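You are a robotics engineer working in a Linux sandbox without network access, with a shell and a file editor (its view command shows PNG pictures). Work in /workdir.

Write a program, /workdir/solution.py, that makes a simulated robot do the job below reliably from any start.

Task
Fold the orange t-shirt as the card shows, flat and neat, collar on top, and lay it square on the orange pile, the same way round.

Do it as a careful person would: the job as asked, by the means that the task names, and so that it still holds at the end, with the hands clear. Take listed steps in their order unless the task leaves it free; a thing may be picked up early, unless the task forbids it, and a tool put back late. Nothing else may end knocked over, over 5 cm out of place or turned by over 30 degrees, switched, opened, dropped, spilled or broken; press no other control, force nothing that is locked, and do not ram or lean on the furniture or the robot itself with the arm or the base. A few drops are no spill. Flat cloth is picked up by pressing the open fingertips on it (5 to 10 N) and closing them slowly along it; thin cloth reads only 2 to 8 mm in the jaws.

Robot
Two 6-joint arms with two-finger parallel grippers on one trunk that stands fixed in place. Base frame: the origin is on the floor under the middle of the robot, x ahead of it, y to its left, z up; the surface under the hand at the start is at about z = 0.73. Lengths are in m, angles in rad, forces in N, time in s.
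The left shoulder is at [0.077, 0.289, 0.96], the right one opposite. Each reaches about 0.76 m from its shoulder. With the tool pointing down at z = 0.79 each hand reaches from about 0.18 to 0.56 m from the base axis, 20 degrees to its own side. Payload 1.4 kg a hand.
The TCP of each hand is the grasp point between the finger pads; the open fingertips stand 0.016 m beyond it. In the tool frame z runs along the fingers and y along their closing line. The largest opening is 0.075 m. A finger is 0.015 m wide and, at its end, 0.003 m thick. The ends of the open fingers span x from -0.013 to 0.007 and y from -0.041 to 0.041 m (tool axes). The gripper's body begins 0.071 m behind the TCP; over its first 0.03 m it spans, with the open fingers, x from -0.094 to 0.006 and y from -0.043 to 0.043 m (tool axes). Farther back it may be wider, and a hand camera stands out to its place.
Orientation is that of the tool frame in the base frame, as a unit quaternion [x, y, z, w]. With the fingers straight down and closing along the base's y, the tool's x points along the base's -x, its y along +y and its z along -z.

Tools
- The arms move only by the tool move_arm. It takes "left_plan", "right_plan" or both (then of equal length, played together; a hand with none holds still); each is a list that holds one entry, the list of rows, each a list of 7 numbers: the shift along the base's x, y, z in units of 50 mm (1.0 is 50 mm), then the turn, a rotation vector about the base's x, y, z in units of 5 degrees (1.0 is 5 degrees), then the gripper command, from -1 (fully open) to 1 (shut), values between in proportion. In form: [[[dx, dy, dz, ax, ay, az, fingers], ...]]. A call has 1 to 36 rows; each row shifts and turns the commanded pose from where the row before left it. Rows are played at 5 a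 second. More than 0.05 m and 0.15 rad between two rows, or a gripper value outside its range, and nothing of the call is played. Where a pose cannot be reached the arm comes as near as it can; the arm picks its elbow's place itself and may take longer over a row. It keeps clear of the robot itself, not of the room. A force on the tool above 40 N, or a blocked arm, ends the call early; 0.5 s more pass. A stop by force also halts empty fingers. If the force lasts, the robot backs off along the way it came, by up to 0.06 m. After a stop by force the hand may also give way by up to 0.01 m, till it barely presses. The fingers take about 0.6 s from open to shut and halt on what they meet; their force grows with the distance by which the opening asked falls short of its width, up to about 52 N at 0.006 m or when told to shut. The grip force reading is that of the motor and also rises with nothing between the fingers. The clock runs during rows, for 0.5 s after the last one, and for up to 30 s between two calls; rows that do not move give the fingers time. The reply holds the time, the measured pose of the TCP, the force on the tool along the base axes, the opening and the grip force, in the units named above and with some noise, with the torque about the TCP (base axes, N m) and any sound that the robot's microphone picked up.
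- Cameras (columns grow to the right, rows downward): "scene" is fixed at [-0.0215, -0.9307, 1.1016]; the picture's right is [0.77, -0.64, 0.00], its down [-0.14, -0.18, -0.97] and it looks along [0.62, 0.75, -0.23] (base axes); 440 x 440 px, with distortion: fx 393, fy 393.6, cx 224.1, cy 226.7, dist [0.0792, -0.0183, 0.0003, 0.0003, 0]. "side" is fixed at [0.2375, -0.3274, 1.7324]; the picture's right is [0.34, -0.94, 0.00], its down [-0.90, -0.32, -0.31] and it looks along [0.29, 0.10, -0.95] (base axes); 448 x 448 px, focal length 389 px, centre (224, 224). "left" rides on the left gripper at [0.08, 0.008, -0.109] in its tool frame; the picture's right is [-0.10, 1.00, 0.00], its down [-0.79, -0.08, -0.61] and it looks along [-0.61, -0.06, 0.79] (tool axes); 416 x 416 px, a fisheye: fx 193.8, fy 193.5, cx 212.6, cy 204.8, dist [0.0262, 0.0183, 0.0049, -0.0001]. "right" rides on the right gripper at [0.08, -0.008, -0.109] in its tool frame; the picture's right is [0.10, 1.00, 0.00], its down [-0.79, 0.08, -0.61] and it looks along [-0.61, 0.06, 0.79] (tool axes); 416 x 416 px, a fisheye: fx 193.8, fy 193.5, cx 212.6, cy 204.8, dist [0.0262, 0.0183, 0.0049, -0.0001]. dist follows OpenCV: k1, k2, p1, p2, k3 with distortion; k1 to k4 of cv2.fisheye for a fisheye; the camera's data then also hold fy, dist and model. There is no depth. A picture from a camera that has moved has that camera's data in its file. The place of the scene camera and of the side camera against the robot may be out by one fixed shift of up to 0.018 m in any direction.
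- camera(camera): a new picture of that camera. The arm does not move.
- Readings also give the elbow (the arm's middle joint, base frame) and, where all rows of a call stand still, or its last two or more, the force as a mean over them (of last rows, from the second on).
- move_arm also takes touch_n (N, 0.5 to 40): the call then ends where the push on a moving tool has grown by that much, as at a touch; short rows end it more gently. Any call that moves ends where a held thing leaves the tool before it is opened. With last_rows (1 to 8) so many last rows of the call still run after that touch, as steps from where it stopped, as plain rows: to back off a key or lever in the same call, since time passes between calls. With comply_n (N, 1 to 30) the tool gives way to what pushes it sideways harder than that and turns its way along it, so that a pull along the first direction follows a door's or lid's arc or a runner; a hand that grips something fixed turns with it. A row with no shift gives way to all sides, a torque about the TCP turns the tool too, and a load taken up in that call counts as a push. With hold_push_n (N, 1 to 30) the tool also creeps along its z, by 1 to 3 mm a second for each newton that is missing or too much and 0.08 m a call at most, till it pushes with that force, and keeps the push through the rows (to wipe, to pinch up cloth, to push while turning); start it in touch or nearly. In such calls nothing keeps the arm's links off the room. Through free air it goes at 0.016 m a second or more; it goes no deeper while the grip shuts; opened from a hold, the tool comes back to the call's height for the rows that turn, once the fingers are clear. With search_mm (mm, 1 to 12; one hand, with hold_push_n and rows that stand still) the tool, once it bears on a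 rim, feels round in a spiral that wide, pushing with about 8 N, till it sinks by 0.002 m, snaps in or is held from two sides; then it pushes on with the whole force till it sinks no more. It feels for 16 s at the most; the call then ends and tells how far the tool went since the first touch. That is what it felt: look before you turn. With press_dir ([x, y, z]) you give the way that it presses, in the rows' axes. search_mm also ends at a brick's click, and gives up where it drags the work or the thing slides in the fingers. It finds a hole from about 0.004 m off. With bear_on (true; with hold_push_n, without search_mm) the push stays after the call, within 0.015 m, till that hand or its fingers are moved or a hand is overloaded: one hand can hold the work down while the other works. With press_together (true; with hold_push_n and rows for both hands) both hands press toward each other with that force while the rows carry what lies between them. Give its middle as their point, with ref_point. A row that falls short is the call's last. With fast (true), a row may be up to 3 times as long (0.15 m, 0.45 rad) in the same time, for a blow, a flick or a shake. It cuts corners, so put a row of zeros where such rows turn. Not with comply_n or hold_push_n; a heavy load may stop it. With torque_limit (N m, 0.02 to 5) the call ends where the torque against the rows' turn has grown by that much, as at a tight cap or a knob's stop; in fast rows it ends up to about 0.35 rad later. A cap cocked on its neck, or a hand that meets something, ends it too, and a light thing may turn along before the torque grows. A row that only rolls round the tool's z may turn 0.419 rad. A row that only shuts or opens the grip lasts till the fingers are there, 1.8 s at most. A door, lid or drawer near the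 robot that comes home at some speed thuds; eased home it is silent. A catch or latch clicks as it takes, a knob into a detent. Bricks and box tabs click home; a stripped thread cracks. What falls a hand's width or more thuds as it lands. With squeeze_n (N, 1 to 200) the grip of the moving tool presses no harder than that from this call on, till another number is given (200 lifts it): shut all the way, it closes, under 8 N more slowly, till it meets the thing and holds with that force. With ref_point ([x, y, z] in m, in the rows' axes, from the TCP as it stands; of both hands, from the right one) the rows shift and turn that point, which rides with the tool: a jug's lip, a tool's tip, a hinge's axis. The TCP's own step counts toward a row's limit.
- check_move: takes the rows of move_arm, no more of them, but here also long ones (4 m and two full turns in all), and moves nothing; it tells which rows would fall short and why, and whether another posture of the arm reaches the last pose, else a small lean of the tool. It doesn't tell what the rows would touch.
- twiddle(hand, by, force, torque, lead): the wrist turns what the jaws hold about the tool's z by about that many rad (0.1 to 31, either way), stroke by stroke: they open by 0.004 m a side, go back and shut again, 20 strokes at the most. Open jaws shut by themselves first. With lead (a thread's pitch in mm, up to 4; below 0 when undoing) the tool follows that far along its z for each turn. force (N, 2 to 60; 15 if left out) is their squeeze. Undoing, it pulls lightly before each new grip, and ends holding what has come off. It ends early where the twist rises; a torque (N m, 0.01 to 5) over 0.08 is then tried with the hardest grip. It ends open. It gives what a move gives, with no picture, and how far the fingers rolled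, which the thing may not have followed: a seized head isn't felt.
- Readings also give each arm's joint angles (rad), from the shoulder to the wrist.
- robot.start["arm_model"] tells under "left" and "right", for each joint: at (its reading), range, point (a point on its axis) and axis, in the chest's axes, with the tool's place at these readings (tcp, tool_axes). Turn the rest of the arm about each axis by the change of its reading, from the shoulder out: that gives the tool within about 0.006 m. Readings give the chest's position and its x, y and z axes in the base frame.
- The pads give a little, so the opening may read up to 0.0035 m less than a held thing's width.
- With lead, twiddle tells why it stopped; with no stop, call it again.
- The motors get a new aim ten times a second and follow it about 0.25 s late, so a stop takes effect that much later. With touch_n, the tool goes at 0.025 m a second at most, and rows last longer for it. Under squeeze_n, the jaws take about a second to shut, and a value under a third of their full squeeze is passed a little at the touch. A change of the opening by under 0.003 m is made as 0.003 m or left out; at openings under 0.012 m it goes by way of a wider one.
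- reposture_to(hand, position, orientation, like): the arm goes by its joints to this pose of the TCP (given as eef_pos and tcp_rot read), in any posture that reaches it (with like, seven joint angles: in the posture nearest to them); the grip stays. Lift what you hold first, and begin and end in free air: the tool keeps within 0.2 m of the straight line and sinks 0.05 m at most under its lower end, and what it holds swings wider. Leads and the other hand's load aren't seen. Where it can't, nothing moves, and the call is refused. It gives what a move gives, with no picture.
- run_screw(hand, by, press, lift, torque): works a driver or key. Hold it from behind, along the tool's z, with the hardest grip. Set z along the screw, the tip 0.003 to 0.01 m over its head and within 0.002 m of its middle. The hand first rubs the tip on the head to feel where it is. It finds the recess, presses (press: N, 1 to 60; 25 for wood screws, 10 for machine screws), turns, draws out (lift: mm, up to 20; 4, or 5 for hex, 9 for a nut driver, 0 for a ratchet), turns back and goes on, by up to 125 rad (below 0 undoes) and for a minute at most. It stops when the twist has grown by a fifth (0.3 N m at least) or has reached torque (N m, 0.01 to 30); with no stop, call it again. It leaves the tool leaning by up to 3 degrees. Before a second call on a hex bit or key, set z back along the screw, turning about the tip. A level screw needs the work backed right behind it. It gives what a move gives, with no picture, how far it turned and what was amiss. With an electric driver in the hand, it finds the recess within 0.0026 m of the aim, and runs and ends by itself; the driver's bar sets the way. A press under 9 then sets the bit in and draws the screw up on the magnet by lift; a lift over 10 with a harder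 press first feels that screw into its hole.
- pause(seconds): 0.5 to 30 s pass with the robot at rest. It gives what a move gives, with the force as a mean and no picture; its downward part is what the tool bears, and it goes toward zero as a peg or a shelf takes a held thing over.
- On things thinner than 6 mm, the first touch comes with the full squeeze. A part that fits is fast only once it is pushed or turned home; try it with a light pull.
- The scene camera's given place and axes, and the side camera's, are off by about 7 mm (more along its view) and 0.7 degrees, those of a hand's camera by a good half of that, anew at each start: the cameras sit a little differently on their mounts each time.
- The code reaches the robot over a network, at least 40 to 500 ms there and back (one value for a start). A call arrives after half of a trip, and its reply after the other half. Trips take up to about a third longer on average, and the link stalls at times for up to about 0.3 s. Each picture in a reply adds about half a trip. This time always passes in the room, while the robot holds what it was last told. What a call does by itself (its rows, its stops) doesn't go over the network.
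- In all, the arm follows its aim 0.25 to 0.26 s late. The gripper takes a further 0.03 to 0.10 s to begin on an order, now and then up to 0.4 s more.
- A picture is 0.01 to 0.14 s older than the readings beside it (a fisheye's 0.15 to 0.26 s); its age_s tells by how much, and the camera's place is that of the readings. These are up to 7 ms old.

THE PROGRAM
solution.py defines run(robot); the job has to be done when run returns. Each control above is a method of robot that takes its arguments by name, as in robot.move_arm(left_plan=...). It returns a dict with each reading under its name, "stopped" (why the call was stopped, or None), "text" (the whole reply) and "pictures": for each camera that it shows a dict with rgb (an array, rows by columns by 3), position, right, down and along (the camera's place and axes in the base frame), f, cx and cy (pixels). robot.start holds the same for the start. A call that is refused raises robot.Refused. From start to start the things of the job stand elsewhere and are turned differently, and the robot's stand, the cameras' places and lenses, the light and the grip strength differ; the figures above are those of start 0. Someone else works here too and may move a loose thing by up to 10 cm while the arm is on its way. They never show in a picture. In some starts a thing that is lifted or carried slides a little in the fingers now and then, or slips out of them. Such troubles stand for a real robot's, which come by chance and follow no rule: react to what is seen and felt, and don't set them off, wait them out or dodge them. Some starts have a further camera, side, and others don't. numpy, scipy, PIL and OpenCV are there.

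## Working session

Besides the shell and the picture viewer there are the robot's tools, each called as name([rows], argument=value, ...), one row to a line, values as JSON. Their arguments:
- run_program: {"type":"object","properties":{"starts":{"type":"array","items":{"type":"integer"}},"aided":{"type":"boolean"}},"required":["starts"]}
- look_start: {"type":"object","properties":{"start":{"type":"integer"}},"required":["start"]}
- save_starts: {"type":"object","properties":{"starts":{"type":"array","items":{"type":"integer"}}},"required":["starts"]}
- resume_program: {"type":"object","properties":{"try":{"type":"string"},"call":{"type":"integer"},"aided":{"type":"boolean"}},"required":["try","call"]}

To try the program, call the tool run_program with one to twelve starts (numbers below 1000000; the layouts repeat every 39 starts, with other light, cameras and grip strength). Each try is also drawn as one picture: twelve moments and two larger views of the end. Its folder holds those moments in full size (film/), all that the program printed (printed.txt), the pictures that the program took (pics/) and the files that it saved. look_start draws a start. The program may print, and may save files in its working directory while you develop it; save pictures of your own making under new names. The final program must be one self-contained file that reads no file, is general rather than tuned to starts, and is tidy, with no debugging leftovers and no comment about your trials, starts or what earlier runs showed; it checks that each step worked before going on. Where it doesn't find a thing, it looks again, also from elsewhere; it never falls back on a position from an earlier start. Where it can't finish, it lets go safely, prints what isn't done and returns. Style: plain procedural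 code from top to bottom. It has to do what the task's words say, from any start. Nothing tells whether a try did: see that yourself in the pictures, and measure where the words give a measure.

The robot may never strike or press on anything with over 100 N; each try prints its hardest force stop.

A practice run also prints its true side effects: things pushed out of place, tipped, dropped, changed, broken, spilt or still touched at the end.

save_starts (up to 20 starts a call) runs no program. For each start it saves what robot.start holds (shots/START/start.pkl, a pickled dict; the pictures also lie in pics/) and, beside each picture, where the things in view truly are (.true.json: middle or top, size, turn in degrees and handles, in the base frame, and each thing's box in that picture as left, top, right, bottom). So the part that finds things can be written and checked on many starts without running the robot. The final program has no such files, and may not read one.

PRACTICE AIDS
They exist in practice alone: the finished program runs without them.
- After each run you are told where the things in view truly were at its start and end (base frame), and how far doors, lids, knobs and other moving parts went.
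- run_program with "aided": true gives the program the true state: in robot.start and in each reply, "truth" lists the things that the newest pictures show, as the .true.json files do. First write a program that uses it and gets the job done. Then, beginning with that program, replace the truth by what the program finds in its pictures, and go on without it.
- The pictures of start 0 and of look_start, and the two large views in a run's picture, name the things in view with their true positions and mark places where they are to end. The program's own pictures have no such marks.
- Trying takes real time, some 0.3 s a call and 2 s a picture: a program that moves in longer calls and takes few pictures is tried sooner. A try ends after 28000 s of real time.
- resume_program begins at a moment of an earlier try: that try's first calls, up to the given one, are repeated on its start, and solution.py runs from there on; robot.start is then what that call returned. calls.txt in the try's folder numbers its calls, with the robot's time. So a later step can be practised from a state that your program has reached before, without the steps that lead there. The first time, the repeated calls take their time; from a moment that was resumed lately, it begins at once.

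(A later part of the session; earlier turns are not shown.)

```bash
cd /workdir; cat src/a_core.py
```

```text
"""Fold the orange t-shirt as the card shows and lay it on the orange pile."""
from types import SimpleNamespace

import cv2
import numpy as np
from scipy.ndimage import distance_transform_edt, map_coordinates
from scipy.optimize import least_squares
from scipy.spatial.transform import Rotation as Rot

HANDS = ('left', 'right')
SIDE = {'left': 1, 'right': -1}
UP = np.array([0.0, 0.0, 1.0])
TABLE = 0.73
CLOTH = 0.003

# The arm: link lengths, and the wrist's centre and the fingertips in the tool frame.
SHOULDER_OUT, UPPER_ARM, FOREARM, WRIST_LINK, ELBOW_OFFSET = 0.02, 0.264, 0.2524, 0.074, 0.24
WRIST = np.array([-0.044, 0.0, -0.1666])
TIP = np.array([0.003, 0.0, 0.016])
OPEN_TIPS = np.array([[0.006, -0.0393, 0.016], [0.006, 0.0393, 0.016]])
WIDEST = 0.075
STIFFNESS = np.array([80, 80, 80, 20, 10, 10])

# Half of the flat shirt's outline: along it from the middle of the hem, and across it.
HALF = [(0, 0.182), (0.297, 0.182), (0.281, 0.218), (0.383, 0.279), (0.455, 0.155),
        (0.487, 0.072), (0.5, 0.058), (0.488, 0.04)]
OUTLINE = np.array(HALF + [(0.484, 0)] + [(x, -y) for x, y in HALF[::-1]])

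# An arm's error: six joint offsets, four joints' sag per N m, a shift, and its camera's mount.
ERROR_MEAN = np.r_[0, -0.037, 0.032, 0, 0, 0, 0.002, -0.0033, 0.0095, 0.009, 0, 0, 0.002, 0, 0, 0, 0.003, -0.004, 0]
ERROR_SPREAD = np.r_[0.015, 0.025, 0.025, 0.06, 0.03, 0.04, 0.002, 0.002, 0.005, 0.008, 0.004, 0.008, 0.005,
                     [0.004] * 3, [0.006] * 3]

S = SimpleNamespace()


class Failed(Exception):
    """A step did not work and cannot be made good."""


# ---------------------------------------------------------------- the arms

def unit(v):
    return np.asarray(v, float) / max(np.linalg.norm(v), 1e-9)


def turn(rotvec):
    return Rot.from_rotvec(rotvec).as_matrix()


def rotvec(matrix):
    return Rot.from_matrix(matrix).as_rotvec()


def tool(yaw=0.0, tilt=0.0, toward=0.0):
    """Fingers down and closing along y, turned by yaw, then tilted to point toward a bearing (degrees)."""
    a = np.radians(toward)
    lean = turn(np.radians(tilt) * np.array([np.sin(a), -np.cos(a), 0]))
    return lean @ turn(np.radians(yaw) * UP) @ np.diag([-1.0, 1.0, -1.0])


def bearing(hand, point):
    """The direction from the arm's base to a point, in degrees."""
    d = np.asarray(point)[:2] - S.base[hand][:2]
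    return np.degrees(np.arctan2(d[1], d[0]))


def chain(hand, p, R):
    """The joints' places and axes at a TCP pose, and the room left to the arm's limits (m)."""
    wrist = p + R @ WRIST
    out = unit((wrist - S.base[hand]) * [1, 1, 0])
    pitch = np.cross(UP, out)
    link = unit(R[:, 2] - (R[:, 2] @ pitch) * pitch)
    shoulder = S.base[hand] + SHOULDER_OUT * out
    fourth = wrist - WRIST_LINK * link
    d = fourth - shoulder
    span = np.linalg.norm(d)
    cosine = (UPPER_ARM ** 2 + span ** 2 - FOREARM ** 2) / (2 * UPPER_ARM * span)
    rise = np.arctan2(d[2], d @ out) + np.arccos(np.clip(cosine, -1, 1))
    elbow = shoulder + UPPER_ARM * (np.cos(rise) * out + np.sin(rise) * UP)
    fore = unit(fourth - elbow)
    bend = np.arctan2(np.cross(fore, link) @ pitch, fore @ link) - ELBOW_OFFSET
    across = np.cross(pitch, link)
    roll = np.arccos(np.clip(R[:, 0] @ across, -1, 1))
    room = min(UPPER_ARM + FOREARM - span, 0.15 * (1.536 - abs(bend)), 0.15 * (2.059 - roll))
    points = np.array([S.base[hand], shoulder, elbow, fourth, wrist, wrist])
    return points, np.array([UP, pitch, pitch, pitch, across, R[:, 2]]), room


def joint_basis(hand, p, R):
    """How each joint's offset and sag shifts and turns the tool at this pose (6 x 10)."""
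    points, axes, _ = chain(hand, p, R)
    twists = np.hstack([np.cross(axes, p - points), axes])
    centres = np.array([(points[1] + points[2]) / 2, (points[2] + points[3]) / 2, points[4],
                        p + R @ [-0.04, 0, -0.08]])
    weights = -9.81 * np.outer([1.3, 1.0, 0.85, 0.7], UP)
    loads = [np.cross(centres[j - 1:] - points[j], weights[j - 1:]).sum(0) @ axes[j] for j in range(1, 5)]
    return np.vstack([twists, twists[1:5] * np.array(loads)[:, None]]).T


def error_basis(hand, p, R):
    """The same, with shifts counted from the middle of the work, and a free shift (6 x 13)."""
    return np.hstack([joint_basis(hand, p, R) - S.middle[hand], np.eye(6, 3)])


def true_pose(hand, p, R):
    """Where the fingertips really are when the TCP reads p, R."""
    e = error_basis(hand, p, R) @ S.error[hand][:13]
    R = turn(e[3:]) @ R
    return p + e[:3] + R @ TIP, R


def read_pose(hand, tip, R):
    """What the TCP has to read for the fingertips to be at tip, R."""
    p, Q = np.asarray(tip, float) - R @ TIP, R
    for _ in range(3):
        e = error_basis(hand, p, Q) @ S.error[hand][:13]
        p, Q = np.asarray(tip) - R @ TIP - e[:3], turn(-e[3:]) @ R
    return p, Q


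def room(hand, tip, R):
    return chain(hand, *read_pose(hand, tip, R))[2]


def reading(hand):
    return np.array(S.now[hand + '_eef_pos']), Rot.from_quat(S.now[hand + '_tcp_rot']).as_matrix()


def where(hand):
    return true_pose(hand, *reading(hand))


def width(hand):
    return S.now[hand + '_grip_width']


def begin(robot):
    S.robot, S.now = robot, robot.start
    S.base, S.middle, S.mount, S.error, S.aim, S.opening = {}, {}, {}, {}, {}, {}
    for hand in HANDS:
        model, picture = robot.start['arm_model'][hand], robot.start['pictures'][hand]
        S.base[hand] = np.array([*model['point'][0][:2], model['point'][1][2]]) + robot.start['chest position']
        S.middle[hand] = joint_basis(hand, np.array([0.35, 0.15 * SIDE[hand], 0.85]), tool())
        S.middle[hand][3:] = 0
        p, R = reading(hand)
        S.mount[hand] = R.T @ (picture['position'] - p), R.T @ camera_axes(picture)
        S.error[hand] = ERROR_MEAN * 0
        S.aim[hand] = p, R
        S.opening[hand] = WIDEST


def play(steps, **options):
    """Send each hand's list of (TCP place, orientation, opening) as rows; tell whether all were played."""
    rows = {}
    for hand, poses in steps.items():
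        rows[hand] = []
        for p, R, opening in poses:
            shift, spin = p - S.aim[hand][0], rotvec(R @ S.aim[hand][1].T)
            rows[hand].append([*map(float, shift / 0.05), *map(float, np.degrees(spin) / 5),
                               float(np.clip(1 - 2 * opening / WIDEST, -1, 1))])
            S.aim[hand], S.opening[hand] = (p, R), opening
    for first in range(0, len(next(iter(rows.values()))), 36):
        S.now = S.robot.move_arm(**{hand + '_plan': [r[first:first + 36]] for hand, r in rows.items()}, **options)
        trace(steps)
        if S.now['stopped'] or 'out of reach' in S.now['text']:
            for hand in steps:
                if S.now['stopped'] or hand + ' hand out of reach' in S.now['text']:
                    S.aim[hand] = reading(hand)
            return False
    return True


def move(paths, speed=0.22, rest=0, **options):
    """Lead the fingertips through waypoints (place, orientation, opening); None keeps what is."""
    at = {hand: (*true_pose(hand, *S.aim[hand]), S.opening[hand]) for hand in paths}
    steps = {hand: [] for hand in paths}
    for k in range(len(next(iter(paths.values())))):
        to = {}
        for hand, path in paths.items():
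            given = tuple(path[k]) + (None,) * (3 - len(path[k]))
            to[hand] = tuple(old if new is None else np.asarray(new, float) for old, new in zip(at[hand], given))
        spin = {hand: rotvec(to[hand][1] @ at[hand][1].T) for hand in paths}
        count = int(np.ceil(max(max(np.linalg.norm(to[hand][0] - at[hand][0]) / (0.2 * speed),
                                    np.linalg.norm(spin[hand]) / 0.135, 1) for hand in paths)))
        for hand in paths:
            (p0, R0, w0), (p1, _, w1) = at[hand], to[hand]
            for t in np.arange(1, count + 1) / count:
                pose = read_pose(hand, p0 + t * (p1 - p0), turn(t * spin[hand]) @ R0)
                steps[hand].append((*pose, float(w0 + t * (w1 - w0))))
        at = to
    for hand in paths:
        steps[hand] += steps[hand][-1:] * rest
    return play(steps, **options)


def give(hand, p, R, force):
    """How far the aim must lead the TCP (shift and turn) for the fingertips to push with a force."""
    points, axes, _ = chain(hand, p, R)
    torques = np.cross(axes, p + R @ TIP - points) @ force
    return (torques / STIFFNESS) @ np.hstack([np.cross(axes, p - points), axes])


def settle(targets, tolerance=0.002, tries=3):
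    """Work off what the soft joints leave between the fingertips and their targets."""
    for _ in range(tries):
        steps = {}
        for hand, (tip, R) in targets.items():
            (p, Q), (p_now, Q_now) = read_pose(hand, tip, R), reading(hand)
            miss, spin = p - p_now, rotvec(Q @ Q_now.T)
            if np.linalg.norm(miss) > tolerance:
                miss *= min(1, 0.03 / np.linalg.norm(miss))
                spin *= min(1, 0.1 / max(np.linalg.norm(spin), 1e-9))
                steps[hand] = [(S.aim[hand][0] + miss, turn(spin) @ S.aim[hand][1], S.opening[hand])] * 2
        if not steps:
            return
        play(steps)


# ---------------------------------------------------------------- the cameras

def camera_axes(picture):
    return np.array([picture['right'], picture['down'], picture['along']]).T


def lens_angle(picture, t):
    k = picture['dist']
    return 1 + t ** 2 * (k[0] + t ** 2 * (k[1] + t ** 2 * (k[2] + t ** 2 * k[3])))


def rays(picture, pixels):
    """Directions in the camera's frame through the pixels of a hand's fisheye."""
    d = (np.asarray(pixels, float) - [picture['cx'], picture['cy']]) / [picture['f'], picture['fy']]
    r = np.maximum(np.linalg.norm(d, axis=-1), 1e-9)
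    t = r.copy()
    for _ in range(15):
        t = r / lens_angle(picture, t)
    return np.concatenate([d * (np.sin(t) / r)[..., None], np.cos(t)[..., None]], -1)


def pixels(picture, d):
    """Pixels of directions in the camera's frame."""
    r = np.maximum(np.hypot(d[..., 0], d[..., 1]), 1e-9)
    t = np.minimum(np.arctan2(r, d[..., 2]), 1.7)
    scale = (t * lens_angle(picture, t) / r)[..., None]
    return d[..., :2] * scale * [picture['f'], picture['fy']] + [picture['cx'], picture['cy']]


def orange(rgb):
    """How orange each pixel is: 0 for the table, 1 for cloth."""
    r, g, b = np.moveaxis(rgb.astype(np.float32), -1, 0)
    return np.clip(np.minimum.reduce([((r - b) / (r + 8) - 0.25) / 0.5, (r - 35) / 30, (r / (g + 1) - 1.0) / 0.3]), 0, 1)


def make_view(hand, picture):
    """A hand's picture with its cloth, what the robot hides of the table, and the cloth's rim."""
    rgb = picture['rgb']
    cloth = orange(rgb)
    rows, columns = np.indices(cloth.shape)
    hidden = ((rgb.max(-1) < 75) & (cloth < 0.3)).astype(np.uint8)
    hidden = cv2.dilate(cv2.morphologyEx(hidden, cv2.MORPH_OPEN, np.ones((2, 2))), np.ones((7, 7))) > 0
    hidden |= np.hypot(columns - picture['cx'], rows - picture['cy']) > 1.11 * picture['f']
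    hidden[:3] = hidden[-3:] = hidden[:, :3] = hidden[:, -3:] = True
    fine = (cv2.resize(cloth, None, fx=4, fy=4, interpolation=cv2.INTER_LINEAR) > 0.5).astype(np.uint8)
    contours = cv2.findContours(fine, cv2.RETR_EXTERNAL, cv2.CHAIN_APPROX_NONE)[0]
    rim = np.vstack([np.zeros((0, 2))] + [(c[::8, 0] + 0.5) / 4 for c in contours if cv2.contourArea(c) > 16 * 60])
    rim = rim[~hidden[rim[:, 1].astype(int), rim[:, 0].astype(int)]]
    R = camera_axes(picture) @ S.mount[hand][1].T
    R = Rot.from_matrix(R).as_matrix()
    p = picture['position'] - R @ S.mount[hand][0]
    return SimpleNamespace(hand=hand, picture=picture, cloth=cloth, hidden=hidden, rim=rays(picture, rim),
                           p=p, R=R, basis=error_basis(hand, p, R))


def take(*hands):
    return [make_view(hand, S.robot.camera(camera=hand)['pictures'][hand]) for hand in hands]


def mount(hand, error):
    return S.mount[hand][0] + error[13:16], turn(error[16:19]) @ S.mount[hand][1]


def eye(view, error=None):
    """The true place and axes of the camera that took a view."""
    error = S.error[view.hand] if error is None else error
    e = view.basis @ error[:13]
    R = turn(e[3:]) @ view.R
    place, axes = mount(view.hand, error)
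    return view.p + e[:3] + R @ place, R @ axes


def on_plane(place, directions, z):
    """Where rays meet a level plane, and how many radians of the view a metre there fills."""
    down = np.maximum(-directions[:, 2], 0.05)
    distance = (place[2] - z) / down
    return place[:2] + directions[:, :2] * distance[:, None], np.minimum(1, 1.5 * down) / distance


def rim_points(view, z=TABLE + CLOTH):
    place, axes = eye(view)
    return on_plane(place, view.rim @ axes.T, z)


def sample(view, image, points):
    """An image of the view looked up at points of the room (rows x columns x 3)."""
    place, axes = eye(view)
    uv = pixels(view.picture, (points - place) @ axes).astype(np.float32) - 0.5
    return cv2.remap(image, uv[..., 0], uv[..., 1], cv2.INTER_LINEAR, borderMode=cv2.BORDER_REPLICATE)


def plan_view(views, xy, z=TABLE + CLOTH):
    """For a grid of points on a level plane: how orange the views show them, and whether any shows them."""
    points = np.concatenate([xy, np.full(xy.shape[:2] + (1,), z)], -1)
    total, weight = np.zeros(xy.shape[:2]), np.zeros(xy.shape[:2])
    for view in views:
        d = points - eye(view)[0]
        w = (1 - sample(view, view.hidden.astype(np.float32), points)) * (d[..., 2] / (d ** 2).sum(-1)) ** 4
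        total += w * sample(view, view.cloth, points)
        weight += w
    return total / np.maximum(weight, 1e-9), weight > 1e-3


def grid(x0, x1, y0, y1, step):
    return np.stack(np.meshgrid(np.arange(x0, x1, step), np.arange(y0, y1, step), indexing='ij'), -1)


# ---------------------------------------------------------------- the flat shirt, and the arms' errors

def spin2(angle):
    return np.array([[np.cos(angle), -np.sin(angle)], [np.sin(angle), np.cos(angle)]])


def placed(frame, local):
    """Points of a frame (x, y, angle) on the table, in the base frame."""
    return np.asarray(local, float) @ spin2(frame[2]).T + frame[:2]


def local_to(frame, points):
    return (np.asarray(points, float) - frame[:2]) @ spin2(frame[2])


def outline_distance(points):
    """Signed distance of points in the shirt's frame from its flat outline."""
    step, corner = 0.0005, np.array([-0.15, -0.4])
    if not hasattr(S, 'outline_field'):
        inside = np.zeros((1600, 1600), np.uint8)
        cv2.fillPoly(inside, [np.round((OUTLINE - corner) / step)[:, ::-1].astype(np.int32)], 1)
        S.outline_field = (distance_transform_edt(1 - inside) - distance_transform_edt(inside)) * step
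    return map_coordinates(S.outline_field, ((points - corner) / step).T, order=1, mode='nearest')


def spot_shirt(views, angles):
    """The frame in which the flat outline best covers the orange in the views, and the share that it covers."""
    step = 0.01
    xy = grid(-0.3, 1.2, -0.9, 0.9, step)
    cloth, seen = plan_view(views, xy)
    evidence = np.where(seen, 2 * cloth - 1, 0).astype(np.float32)
    middle = np.array([0.27, 0])
    best = (-np.inf, None)
    for angle in angles:
        patch = grid(-0.4, 0.4001, -0.4, 0.4001, step)
        d = outline_distance(patch.reshape(-1, 2) @ spin2(angle) + middle).reshape(patch.shape[:2])
        template = np.where(d < 0, 1, np.where(d < 0.04, -1, 0)).astype(np.float32)
        score = cv2.matchTemplate(evidence, template, cv2.TM_CCORR) / np.abs(template).sum()
        i, j = np.unravel_index(score.argmax(), score.shape)
        if score[i, j] > best[0]:
            best = score[i, j], np.r_[xy[i + 40, j + 40] - spin2(angle) @ middle, angle]
    return best[1], best[0]


def find_fingertips(view):
    """The pixels of the two open fingertips in a view."""
    place, axes = S.mount[view.hand]
    found = []
    for u, v in np.round(pixels(view.picture, (OPEN_TIPS - place) @ axes)).astype(int):
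        window = cv2.resize(view.picture['rgb'][v - 20:v + 20, u - 20:u + 20], None, fx=4, fy=4,
                            interpolation=cv2.INTER_CUBIC).max(-1).astype(float)
        dark = window < 0.5 * (np.percentile(window, 3) + np.percentile(window, 40))
        labels = cv2.connectedComponents(dark.astype(np.uint8))[1]
        rows, columns = np.nonzero(labels == np.bincount(np.r_[0, labels[-1][labels[-1] > 0]]).argmax())
        found.append(np.array([columns[rows <= rows.min() + 3].mean() + 0.5, rows.min()]) / 4 + [u - 20, v - 20])
    return np.array(found)


def calibrate(views, frame):
    """Fit both arms' errors and the shirt's frame so that all views agree on its outline; return frame and misses."""
    tips = {hand: np.median([find_fingertips(v) for v in views if v.hand == hand], 0) for hand in HANDS}
    lens = {v.hand: v.picture for v in views}
    size = len(ERROR_MEAN)

    def errors(x):
        return dict(zip(HANDS, ERROR_MEAN + x[3:].reshape(2, size) * ERROR_SPREAD))

    def misses(x, rims):
        error, out = errors(x), []
        for view, rim in zip(views, rims):
            place, axes = eye(view, error[view.hand])
            points, fill = on_plane(place, rim @ axes.T, TABLE + CLOTH)
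            out.append(np.array([outline_distance(local_to(frame + 0.02 * x[:3], points)), np.minimum(0.3 * fill, 1.5)]))
        return out

    def residuals(x, rims, weights, scale):
        miss = np.hstack(misses(x, rims))[0] * weights
        out = [np.sign(miss) * np.sqrt(np.log1p((miss / scale) ** 2)) * scale / max(scale, 0.004), x[3:]]
        for hand, error in errors(x).items():
            place, axes = mount(hand, error)
            out.append((pixels(lens[hand], (OPEN_TIPS - place) @ axes) - tips[hand]).ravel() / 0.5)
        return np.concatenate(out)

    x = np.zeros(3 + 2 * size)
    everything = [view.rim for view in views]
    for gate, scale, stride in ((0.09, 0.025, 6), (0.08, 0.015, 5), (0.04, 0.008, 4), (0.02, 0.004, 3), (0.012, 0.002, 2)):
        rims = [rim[(np.abs(miss) < gate) & (weight > 0.35)][::stride]
                for rim, (miss, weight) in zip(everything, misses(x, everything))]
        x = least_squares(residuals, x, args=(rims, np.hstack(misses(x, rims))[1], scale), max_nfev=10).x
    S.error = errors(x)
    left = [np.abs(miss * weight)[np.abs(miss) < 0.04] for miss, weight in misses(x, everything)]
    return frame + 0.02 * x[:3], np.array([np.median(m) if len(m) > 20 else np.nan for m in left])
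```

```bash
cd /workdir; cat src/b_hands.py dev/harness.py dev/e3.py dev/build.sh dev/off.py dev/sheet.py
```

```text
# ---------------------------------------------------------------- looking and handling

def at_height(xy, z):
    return np.array([xy[0], xy[1], z])


def reach_tool(hand, tip, yaw=0.0, toward=None, least=0.0, most=45.0):
    """The least tilted orientation in which the hand reaches a place with room to spare."""
    toward = bearing(hand, tip) if toward is None else toward
    options = [tool(yaw, tilt, toward) for tilt in np.arange(least, most + 1, 2.5)]
    rooms = np.array([room(hand, tip, R) for R in options])
    return options[int(np.argmax(rooms >= min(0.02, rooms.max() - 0.002)))]


def survey():
    """Look at the flat shirt from many postures and learn the arms' errors from its outline."""
    move({hand: [((0.36, 0.17 * SIDE[hand], 0.99), tool(0, 10), WIDEST)] for hand in HANDS}, rest=2)
    views = take(*HANDS)
    frame, cover = spot_shirt(views, np.radians(np.arange(-180, 180, 6)))
    middle = np.clip(placed(frame, [0.25, 0])[1], -0.1, 0.1)
    for x, y, z, yaw, tilt, toward in ((0.33, 0.16, 0.87, -95, 0, 0), (0.44, 0.24, 0.88, -45, 0, 0),
                                      (0.58, 0.13, 0.86, -15, 35, -15), (0.56, 0.17, 1.05, 0, 50, -10),
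                                      (0.43, 0.16, 0.86, 45, 12, -20), (0.31, 0.12, 0.84, 0, 0, 0),
                                      (0.3, 0.26, 0.88, 10, -12, 0)):
        move({hand: [((x, middle + s * y, z), tool(s * yaw, tilt, s * toward))] for hand, s in SIDE.items()}, rest=2)
        views += take(*HANDS)
    frame, misses = calibrate(views, frame)
    note('survey', frame, cover, np.round(np.array(misses) * 1e3, 1), *[S.error[h] for h in HANDS])
    return frame, views


def park():
    move({hand: [(where(hand)[0] * [1, 1, 0] + max(where(hand)[0][2], 0.84) * UP,),
                 ((0.4, 0.24 * s, 0.98), tool(0, 12), WIDEST)] for hand, s in SIDE.items()}, speed=0.24, rest=2)


# ---- dev harness
import os,re,time,pickle,builtins
np.set_printoptions(precision=4,suppress=True,linewidth=220)
LOG=open('log.txt','w');T0=time.time()
_m=re.search(r'start(\d+)',os.getcwd());START=int(_m.group(1)) if _m else -1
def note(*a): builtins.print(*a,file=LOG,flush=True)
REC=[]
def trace(steps):
    REC.append((dict(S.aim),{k:v for k,v in S.now.items() if k not in('pictures','truth')}));pickle.dump(REC,open('rec.pkl','wb'))
    r=S.now;notes=[l[:200] for l in r['text'].split('\n') if 'reach' in l or 'sound' in l.lower() or 'short' in l]
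    note('  t=%.1f w=%.0f'%(r['time'],time.time()-T0),*['%s %s off%s F%s w%.4f'%(h[0],where(h)[0],np.round((S.aim[h][0]-reading(h)[0])*1e3).astype(int),np.round(r[h+'_force']).astype(int),r[h+'_grip_width']) for h in steps],r['stopped'] or '',*notes)
NPIC=[0]
def save(name,im):
    NPIC[0]+=1;cv2.imwrite('v%02d_%s.jpg'%(NPIC[0],name),im[:,:,::-1],[1,92])
def composite(views,z=TABLE+CLOTH,x=(0.1,0.8),y=(-0.6,0.5),res=0.0015,marks=()):
    xy=grid(x[0],x[1],y[0],y[1],res)[::-1,::-1];P=np.concatenate([xy,np.full(xy.shape[:2]+(1,),z)],-1)
    tot=np.zeros(xy.shape[:2]+(3,));W=np.zeros(xy.shape[:2])
    for v in views:
        d=P-eye(v)[0];w=(1.0001-sample(v,v.hidden.astype(np.float32),P))*(d[...,2]/(d**2).sum(-1))**8
        tot+=w[...,None]*sample(v,v.picture['rgb'],P);W+=w
    im=(tot/W[...,None]).astype(np.uint8).copy();o=im.copy()
    px=lambda p:(int(round((xy[0,0,1]-p[1])/res)),int(round((xy[0,0,0]-p[0])/res)))
    for g in np.arange(-1,1,0.1):
        cv2.line(o,px((g,1)),px((g,-1)),(0,255,255),1);cv2.line(o,px((0,g)),px((1,g)),(0,255,255),1)
    im=cv2.addWeighted(im,0.8,o,0.2,0)
    for g in np.arange(-1,1,0.1):
        cv2.putText(im,'%.1f'%g,(2,px((g,0))[1]),0,0.4,(0,0,255),1);cv2.putText(im,'%.1f'%g,(px((0,g))[0],12),0,0.4,(0,0,255),1)
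    for m in marks:
        m=np.atleast_2d(m)
        if len(m)==1: cv2.circle(im,px(m[0]),3,(0,255,0),1)
        else: cv2.polylines(im,[np.array([px(p) for p in m])],True,(0,0,255),1)
    return im
def snap(name,*cams):
    for c in cams:
        try: r=S.robot.camera(camera=c)
        except Exception as e: continue
        save(name+'_'+c,r['pictures'][c]['rgb'])
    truth(r)
def truth(r):
    for t in r.get('truth',[]):
        if t['name']=='orange t-shirt': note('   truth',t['own_corners'],'neck',t['neck'],'top',t['top_z'],'open',t['lies_open'],{k:v for k,v in t.items() if k not in('name','centre','corners','own_corners','neck','top_z','lies_open','box')})
def overview(name,**k):
    park();V=take(*HANDS);save(name,composite(V,**k));return V
def pinch(G,w,force=8,n=5):
    move({h:[(at_height(p,0.80),R,w),(at_height(p,0.748),)] for h,(p,R) in G.items()},rest=1)
    settle({h:(at_height(p,0.748),R) for h,(p,R) in G.items()},tries=1)
    st={}
    for h,(p,R) in G.items():
        g=give(h,*reading(h),-force*UP);a,Q=S.aim[h];b=a-(where(h)[0][2]-0.733)*UP
        st[h]=[(b,Q,w)]+[(b+g[:3]*t,turn(g[3:]*t)@Q,w) for t in(0.5,1,1)]
    play(st)
    play({h:[(S.aim[h][0]-1e-4*k*UP,S.aim[h][1],x) for k,x in enumerate(list(np.linspace(w,0,n+1)[1:])+[0,0],1)] for h in G})
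    note('PINCH',force,w,[(h,where(h)[0]-at_height(G[h][0],0.733),width(h)) for h in G])
def seq(*W): return {h:[w[h] for w in W] for h in HANDS}
def sysid():
    rng=np.random.default_rng(0)
    for x,y,z,yaw,tilt in[(0.36,0.17,0.99,0,10),(0.58,0.13,0.86,-15,35),(0.56,0.17,1.05,0,50),(0.43,0.16,0.86,45,12),(0.3,0.2,0.85,0,0)]:
        move({h:[((x,s*y,z),tool(s*yaw,tilt))] for h,s in SIDE.items()})
        for k in range(3): S.now=S.robot.pause(seconds=0.5);trace(HANDS)
        for k in range(6):
            d=rng.normal(size=3)*0.025;a=rng.normal(size=3)*0.08
            move({h:[(np.array([x,s*y,z])+d,turn(a)@tool(s*yaw,tilt))] for h,s in SIDE.items()},rest=2)
    for x,y,tilt in [(0.3,0.36,0),(0.5,0.42,10),(0.66,0.33,40)]:
        R=tool(0,tilt)
        move({'left':[((x,y,0.8),R,0.04),((x,y,0.745),)]},rest=2)
        for k in range(7): move({'left':[((x,y,0.738-0.006*k),)]},rest=1)
        move({'left':[((x,y,0.82),)]},rest=1)
def run(robot):
    begin(robot)
    if START in(16,4,6): return sysid()
    frame,views=survey()
    V={0:'Q1',39:'Q2',8:'Q3',47:'Q4',78:'Q5',9:'P1',12:'P2',86:'R1'}[START]
    c=frame[1]+0.04
    if V[0]=='Q':
        yaw={'Q4':60}.get(V,0)
        G={h:(placed(frame,[0.015 if yaw==0 else 0.024,s*(0.157 if yaw==0 else 0.165)]),tool(s*yaw,-20 if yaw==0 else -12,0)) for h,s in SIDE.items()}
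        pinch(G,0.04);yy=(where('left')[0][1]-where('right')[0][1])/2
        def wp(x,z,yw,tilt,tw): return {h:((x,c+s*yy,z),tool(s*yw,tilt,s*tw)) for h,s in SIDE.items()}
        top={'Q2':1.215,'Q5':1.19}.get(V,1.24)
        move(seq(wp(0.30,0.85,yaw,0,0),wp(0.36,1.0,yaw/2,30,0),wp(0.36,1.15,0,65,-20),wp(0.28,top,-40,85,-40)),rest=2)
        snap('hang','scene','side')
        move(seq(wp(0.42,top-0.125,-20,70,-20),wp(0.56,top-0.265,-10,55,-10),wp(0.70,0.80,-10,55,-10)),speed=0.24 if V=='Q3' else 0.15,rest=1)
        snap('laid','scene','side')
    if V[0]=='P':
        x,y=(0.372,0.247) if V=='P1' else (0.405,0.2)
        G={h:(placed(frame,[x,s*y]),reach_tool(h,at_height(placed(frame,[x,s*y]),0.735),toward=0)) for h,s in SIDE.items()}
        pinch(G,0.04);yy=(where('left')[0][1]-where('right')[0][1])/2
        def wp(x,z,yw,tilt,tw): return {h:((x,c+0.03+s*yy,z),tool(s*yw,tilt,s*tw)) for h,s in SIDE.items()}
        move(seq(wp(0.57,0.90,0,50,0),wp(0.62,1.08,0,75,0),wp(0.70,0.76+x,0,88,0)),rest=2);snap('hang','scene','side')
        move(seq(wp(0.56,0.62+x,0,70,0),wp(0.42,0.48+x,0,50,0),wp(0.345,0.755,0,38,0)),speed=0.18,rest=1);snap('laid','scene','side')
    if V[0]=='R':
        a=placed(frame,[0.015,-0.157]);b=placed(frame,[0.372,-0.247])
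        G={'left':(a,tool(0,25,-80)),'right':(b,reach_tool('right',at_height(b,0.735),toward=0))}
        move({'right':[((0.5,-0.3,0.95),tool(0,20))]})
        pinch(G,0.04);D=np.linalg.norm(where('left')[0]-where('right')[0])
        def wp(x,y,z,dz,ang,tl,tr):
            d=np.array([np.cos(np.radians(ang)),np.sin(np.radians(ang)),0])*np.sqrt(D*D-dz*dz)/2
            return {'left':(np.array([x,y,z])-d,tl),'right':(np.array([x,y,z+dz])+d,tr)}
        move(seq(wp(0.44,-0.05,0.9,0.04,-25,tool(0,30,-60),tool(0,45,0)),wp(0.42,0.05,1.08,0.08,-60,tool(-30,60,-40),tool(20,70,20)),wp(0.3,0.1,1.2,0.085,-90,tool(-40,85,-40),tool(40,90,40))),rest=2)
        snap('hang','scene','side')
        move(seq(wp(0.46,0.1,1.04,0.085,-90,tool(0,65,0),tool(20,70,20)),wp(0.68,0.1,0.83,0.085,-90,tool(0,50,0),tool(20,60,20))),speed=0.18,rest=1);snap('laid','scene','side')
        move({'left':[((0.62,0.285,0.81),tool(0,40)),((0.57,0.285,0.755),tool(0,25))],'right':[((0.58,-0.075,0.87),tool(10,40,20)),((0.48,-0.075,0.755),tool(10,15,20))]},speed=0.15)
    move({h:[(None,None,0.03),(None,),(where(h)[0]+[0,0,0.08],)] for h in HANDS},speed=0.15)
    overview('end');snap('end','side')
#!/bin/bash
# usage: build.sh experiment.py
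cd /workdir; cat src/*.py dev/harness.py dev/$1 > solution.py; python3 -c "import ast;ast.parse(open('/workdir/solution.py').read())"
"""offline access to the solution's functions"""
import sys,os,glob,pickle,json,types,numpy as np,cv2
np.set_printoptions(precision=4,suppress=True,linewidth=220)
sys.path.insert(0,'/workdir/dev')
def loadsrc(files=None):
    m=types.ModuleType('sol');m.trace=lambda *a:None
    for f in files or sorted(glob.glob('/workdir/src/*.py')): exec(compile(open(f).read(),f,'exec'),m.__dict__)
    m.trace=lambda *a:None
    return m
def start(i): return pickle.load(open(f'/workdir/shots/{i}/start.pkl','rb'))
def fake(s): return types.SimpleNamespace(start=s)
def pics(run):
    import cam
    out=[]
    for f in sorted(glob.glob(run+'/pics/*.png')):
        n,c=os.path.basename(f)[:-4].split('_');p=cam.load(f);p['position']=np.array(p['position']);out.append((int(n),c,p))
    return out
import sys,cv2,numpy as np,os
def sheet(files,out,cols=4,size=480):
    ims=[]
    for f in files:
        im=cv2.imread(f);s=size/max(im.shape[:2]);im=cv2.resize(im,None,fx=s,fy=s,interpolation=cv2.INTER_CUBIC if s>1 else cv2.INTER_AREA)
        c=np.zeros((size,size,3),np.uint8);c[:im.shape[0],:im.shape[1]]=im[:size,:size]
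        cv2.putText(c,os.path.basename(f)[:-4],(5,18),0,0.55,(0,255,255),2);ims.append(c)
    while len(ims)%cols: ims.append(np.zeros_like(ims[0]))
    cv2.imwrite(out,np.vstack([np.hstack(ims[i:i+cols]) for i in range(0,len(ims),cols)]))
if __name__=='__main__':
    sheet(sys.argv[3:],'/tmp/s.png',int(sys.argv[1]),int(sys.argv[2]))
```

```bash
cd /workdir; ls runs/008_start9 runs/008_start9/*; nproc; cat shots/9/pics/*side.true.json | head -60
```

```text
runs/008_start9/calls.txt
runs/008_start9/film.png
runs/008_start9/log.txt
runs/008_start9/printed.txt
runs/008_start9/rec.pkl
runs/008_start9/solution.py
runs/008_start9/v01_hang_scene.jpg
runs/008_start9/v02_hang_side.jpg
runs/008_start9/v03_laid_scene.jpg
runs/008_start9/v04_laid_side.jpg
runs/008_start9/v05_end.jpg
runs/008_start9/v06_end_side.jpg

runs/008_start9:
calls.txt
film
film.png
log.txt
pics
printed.txt
rec.pkl
solution.py
v01_hang_scene.jpg
v02_hang_side.jpg
v03_laid_scene.jpg
v04_laid_side.jpg
v05_end.jpg
v06_end_side.jpg

runs/008_start9/film:
00_0s.png
01_6s.png
02_12s.png
03_18s.png
04_23s.png
05_29s.png
06_29s.png
07_38s.png
08_38s.png
09_43s.png
10_48s.png
11_48s.png

runs/008_start9/pics:
000_left.json
000_left.png
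000_right.json
000_right.png
000_scene.json
000_scene.png
000_side.json
000_side.png
002_left.json
002_left.png
003_right.json
003_right.png
006_left.json
006_left.png
007_right.json
007_right.png
009_left.json
009_left.png
010_right.json
010_right.png
013_left.json
013_left.png
014_right.json
014_right.png
016_left.json
016_left.png
017_right.json
017_right.png
020_left.json
020_left.png
021_right.json
021_right.png
023_left.json
023_left.png
024_right.json
024_right.png
027_left.json
027_left.png
028_right.json
028_right.png
036_scene.json
036_scene.png
037_side.json
037_side.png
039_scene.json
039_scene.png
040_side.json
040_side.png
043_left.json
043_left.png
044_right.json
044_right.png
045_side.json
045_side.png
2
{"time_s": 0.0, "things": [{"name": "orange t-shirt", "centre": [0.434, 0.0, 0.732], "corners": [[0.174, -0.182, 0.733], [0.561, -0.275, 0.733], [0.561, 0.274, 0.733], [0.174, 0.182, 0.732]], "top_z": 0.737, "own_corners": [[0.174, 0.182, 0.732], [0.174, -0.182, 0.733], [0.561, -0.275, 0.733], [0.561, 0.274, 0.733]], "lies_open": 1.0, "neck": [0.658, 0.0, 0.732], "box": [40, 167, 243, 369]}, {"name": "folded orange t-shirt", "centre": [0.391, -0.419, 0.761], "size": [0.215, 0.244, 0.021], "yaw": -77.0, "tilt": 0, "foot_top_z": [0.751, 0.771], "box": [287, 197, 394, 304]}, {"name": "folded orange t-shirt", "centre": [0.391, -0.409, 0.74], "size": [0.215, 0.244, 0.021], "yaw": -80.0, "tilt": 0, "foot_top_z": [0.728, 0.752], "box": [284, 254, 389, 309]}, {"name": "small brown beer bottle", "centre": [0.38, 0.553, 0.8], "size": [0.054, 0.054, 0.14], "yaw": -10.0, "tilt": 0, "foot_top_z": [0.73, 0.87]}, {"name": "small green beer bottle", "centre": [0.467, 0.553, 0.8], "size": [0.054, 0.054, 0.14], "yaw": 60.0, "tilt": 0, "foot_top_z": [0.73, 0.87]}]}
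```

View /workdir/start0/pics/000_side.png

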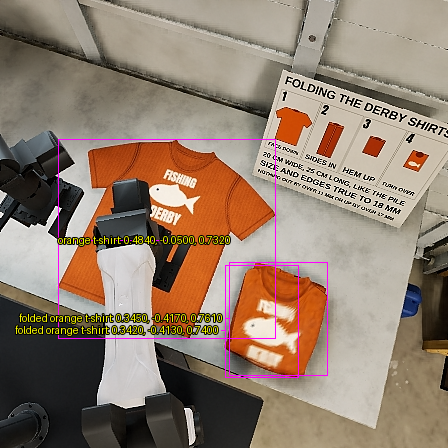

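View /workdir/start0/pics/000_scene.png

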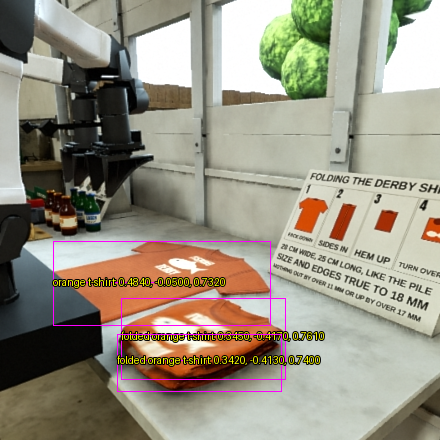

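```bash
cd /workdir; python3 dev/sheet.py 3 520 runs/008_start9/v0*.jpg; tail -22 runs/008_start9/log.txt | cut -c1-220
```

```text
  t=1.4 w=2 l [0.3605 0.1685 0.9857] off[-1  1  4] F[ 0  0 -1] w0.0749 r [ 0.3581 -0.1655  0.985 ] off[ 2 -4  5] F[-2  0 -2] w0.0749 
  t=6.0 w=9 l [0.3322 0.1714 0.8747] off[-2 -1 -5] F[ 2 -1  2] w0.0749 r [ 0.3324 -0.1507  0.8769] off[-2  1 -7] F[1 0 2] w0.0749 
  t=8.9 w=17 l [0.4396 0.251  0.8838] off[ 1 -1 -4] F[-6  2 -1] w0.0749 r [ 0.4403 -0.2296  0.8847] off[ 0  0 -5] F[-5  0 -1] w0.0749 
  t=11.8 w=23 l [0.5798 0.1428 0.8742] off[  0  -3 -14] F[-1  0  1] w0.0749 r [ 0.5817 -0.1174  0.8723] off[ -1  -2 -12] F[1 0 2] w0.0749 
  t=14.4 w=29 l [0.5604 0.1772 1.0384] off[-1  3 11] F[ 0  0 -2] w0.0749 r [ 0.5628 -0.1554  1.0396] off[-3 -5 10] F[ 0  0 -2] w0.0749 
  t=17.8 w=35 l [0.4372 0.169  0.8677] off[-7  1 -8] F[1 0 0] w0.0749 r [ 0.4351 -0.1495  0.8678] off[-5 -1 -8] F[0 1 1] w0.0749 
  t=20.9 w=42 l [0.3131 0.1275 0.8335] off[-3  2  6] F[ 3 -1 -1] w0.0749 r [ 0.314  -0.1073  0.8391] off[-4 -2  1] F[3 2 0] w0.0749 
  t=23.3 w=46 l [0.3002 0.268  0.8742] off[0 2 6] F[-2  0 -1] w0.0749 r [ 0.2966 -0.2535  0.872 ] off[3 3 8] F[-1  0 -3] w0.0749 
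survey [ 0.1711  0.0016 -0.0035] 0.7198307 [0.9 1.2 0.9 0.9 0.8 0.6 1.4 1.3 0.6 0.6 1.3 1.  1.6 0.9 1.  0.9] [-0.0079 -0.0476  0.0385  0.0087  0.0036  0.0123  0.0019 -0.0026  0.0113  0.0114 -0.0001  0.0049  0.0025  0.000
  t=28.2 w=56 l [0.5469 0.2484 0.7603] off[ -3  -1 -12] F[-1  0  1] w0.0403 r [ 0.5465 -0.2411  0.7619] off[ -4  -5 -14] F[0 1 1] w0.0403 
  t=29.3 w=57 l [0.5404 0.2466 0.7465] off[  1  -1 -11] F[-5  0  2] w0.0403 r [ 0.5407 -0.2463  0.746 ] off[ -3  -6 -12] F[-1  0  1] w0.0403 
  t=30.7 w=67 l [0.5399 0.2469 0.733 ] off[-13   1 -37] F[-7  1 11] w0.0403 r [ 0.5413 -0.2466  0.7306] off[-17  -8 -36] F[-4  0 10] w0.0403 
  t=34.0 w=109 l [0.5411 0.245  0.7332] off[-14   3 -38] F[-2  0 10] w0.0030 r [ 0.5413 -0.2464  0.7307] off[-17  -8 -37] F[ 4  1 12] w0.0033 
PINCH 8 0.04 [('left', array([-0.0028, -0.0022,  0.0002]), 0.003), ('right', array([-0.0009,  0.0003, -0.0023]), 0.0033)]
  t=38.2 w=152 l [0.6912 0.3141 1.1217] off[ 8  3 10] F[-5  0 -3] w0.0030 r [ 0.6916 -0.1651  1.1231] off[ 8 -9  9] F[-5 -1 -1] w0.0030 
  t=42.8 w=196 l [0.3423 0.3136 0.7552] off[3 4 0] F[ 1 -3  3] w0.0030 r [ 0.3471 -0.1738  0.7593] off[-2  0 -4] F[0 0 2] w0.0030 
  t=45.2 w=219 l [0.3496 0.3152 0.8352] off[-7 -2  0] F[ 0  2 -2] w0.0300 r [ 0.3539 -0.1701  0.8381] off[-6 -3  1] F[ 1 -1 -2] w0.0300 
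  t=47.3 w=222 l [0.3989 0.2399 0.9775] off[1 0 2] F[-5  2 -3] w0.0749 r [ 0.398  -0.2407  0.9789] off[2 1 1] F[-5 -1 -3] w0.0749 
```

View /tmp/s.png

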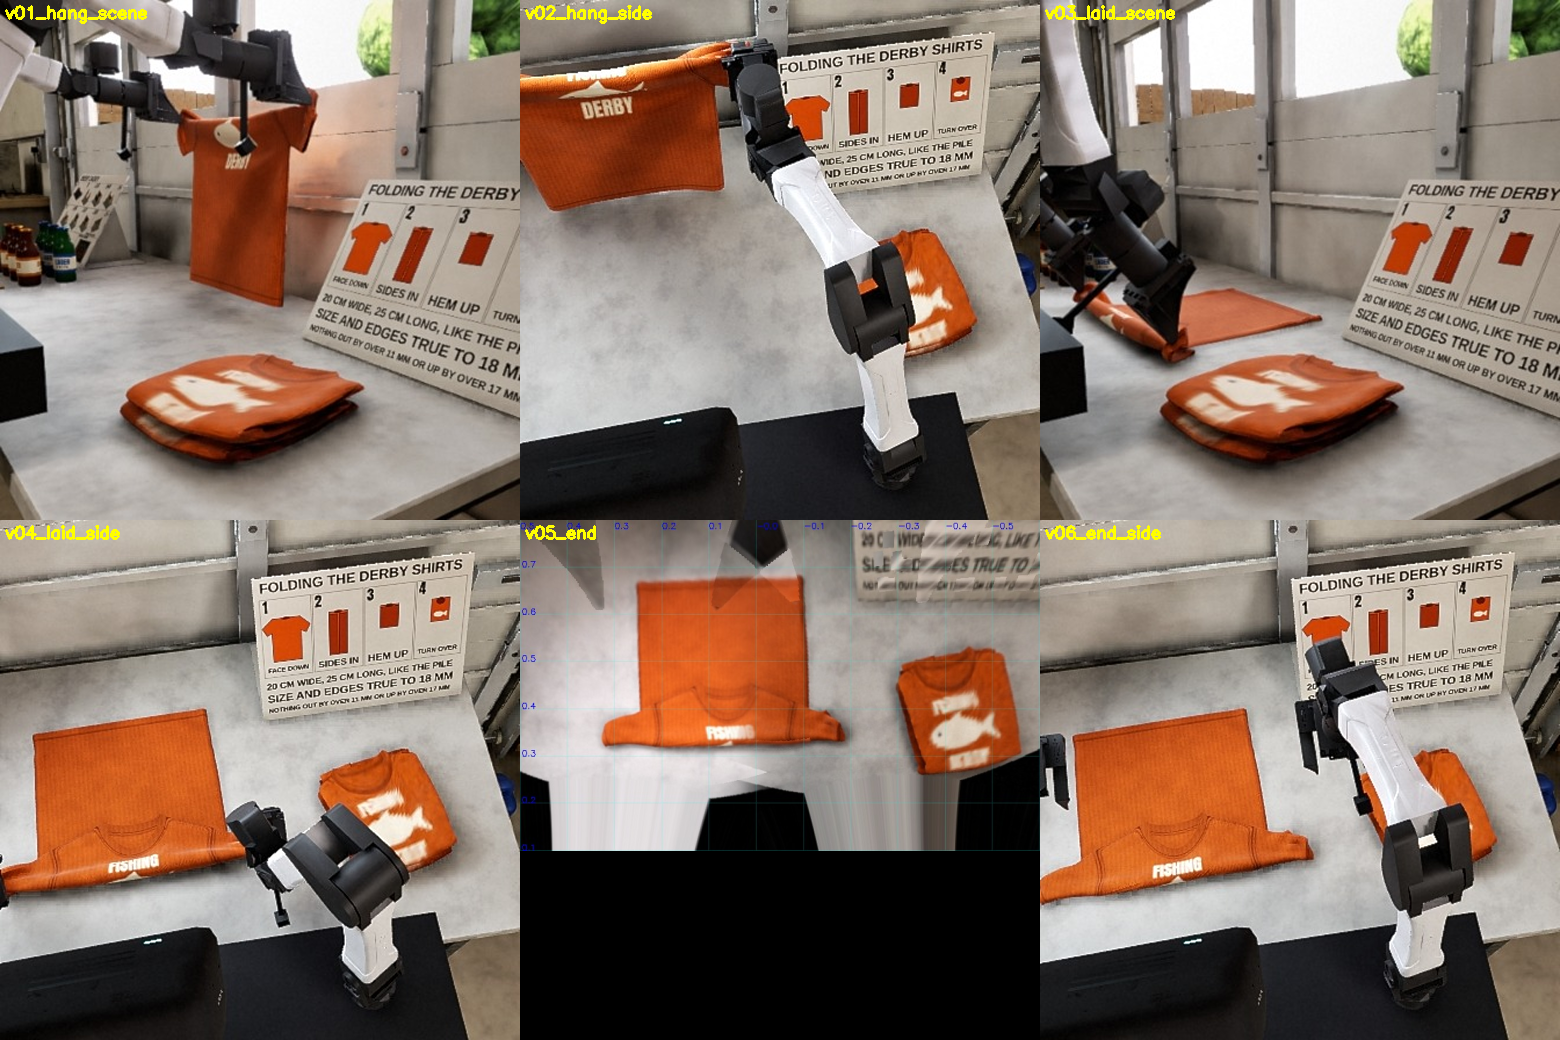

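```bash
cd /workdir; python3 dev/sheet.py 4 440 runs/008_start0/v0{1,3,5,6}*.jpg runs/008_start39/v0{1,3,5}*.jpg runs/008_start8/v0{1,3,5}*.jpg; grep -A6 PINCH runs/008_start0/log.txt | cut -c1-260; ls runs/008_start{0,39,8,47,78}/v*
```

```text
PINCH 8 0.04 [('left', array([-0.0019, -0.0051,  0.0033]), 0.0032), ('right', array([-0.0023,  0.0071,  0.0034]), 0.003)]
  t=40.8 w=161 l [0.2788 0.1333 1.2296] off[ 1  1 10] F[-1 -1 -1] w0.0030 r [ 0.2788 -0.1668  1.228 ] off[ 2 -1 11] F[-1  2  0] w0.0030 
  t=47.0 w=220 l [0.6906 0.128  0.8004] off[9 6 0] F[-6  1  1] w0.0030 r [ 0.6906 -0.1605  0.799 ] off[ 9 -7  0] F[-8  0  1] w0.0030 
  t=49.8 w=247 l [0.6917 0.1288 0.8663] off[-1 -1 14] F[-1  0 -1] w0.0300 r [ 0.693  -0.1619  0.8666] off[-2  1 12] F[-1  0 -1] w0.0300 
  t=52.7 w=250 l [0.4046 0.2407 0.9771] off[-4 -1  3] F[4 0 2] w0.0745 r [ 0.4055 -0.2394  0.976 ] off[-5 -1  4] F[3 1 0] w0.0748 
runs/008_start0/v01_hang_scene.jpg
runs/008_start0/v02_hang_side.jpg
runs/008_start0/v03_laid_scene.jpg
runs/008_start0/v04_laid_side.jpg
runs/008_start0/v05_end.jpg
runs/008_start0/v06_end_side.jpg
runs/008_start39/v01_hang_scene.jpg
runs/008_start39/v02_hang_side.jpg
runs/008_start39/v03_laid_scene.jpg
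runs/008_start39/v04_laid_side.jpg
runs/008_start39/v05_end.jpg
runs/008_start39/v06_end_side.jpg
runs/008_start47/v01_hang_scene.jpg
runs/008_start47/v02_hang_side.jpg
runs/008_start47/v03_laid_scene.jpg
runs/008_start47/v04_laid_side.jpg
runs/008_start47/v05_end.jpg
runs/008_start47/v06_end_side.jpg
runs/008_start78/v01_hang_scene.jpg
runs/008_start78/v02_hang_side.jpg
runs/008_start78/v03_laid_scene.jpg
runs/008_start78/v04_laid_side.jpg
runs/008_start78/v05_end.jpg
runs/008_start78/v06_end_side.jpg
runs/008_start8/v01_hang_scene.jpg
runs/008_start8/v02_hang_side.jpg
runs/008_start8/v03_laid_scene.jpg
runs/008_start8/v04_laid_side.jpg
runs/008_start8/v05_end.jpg
runs/008_start8/v06_end_side.jpg
```

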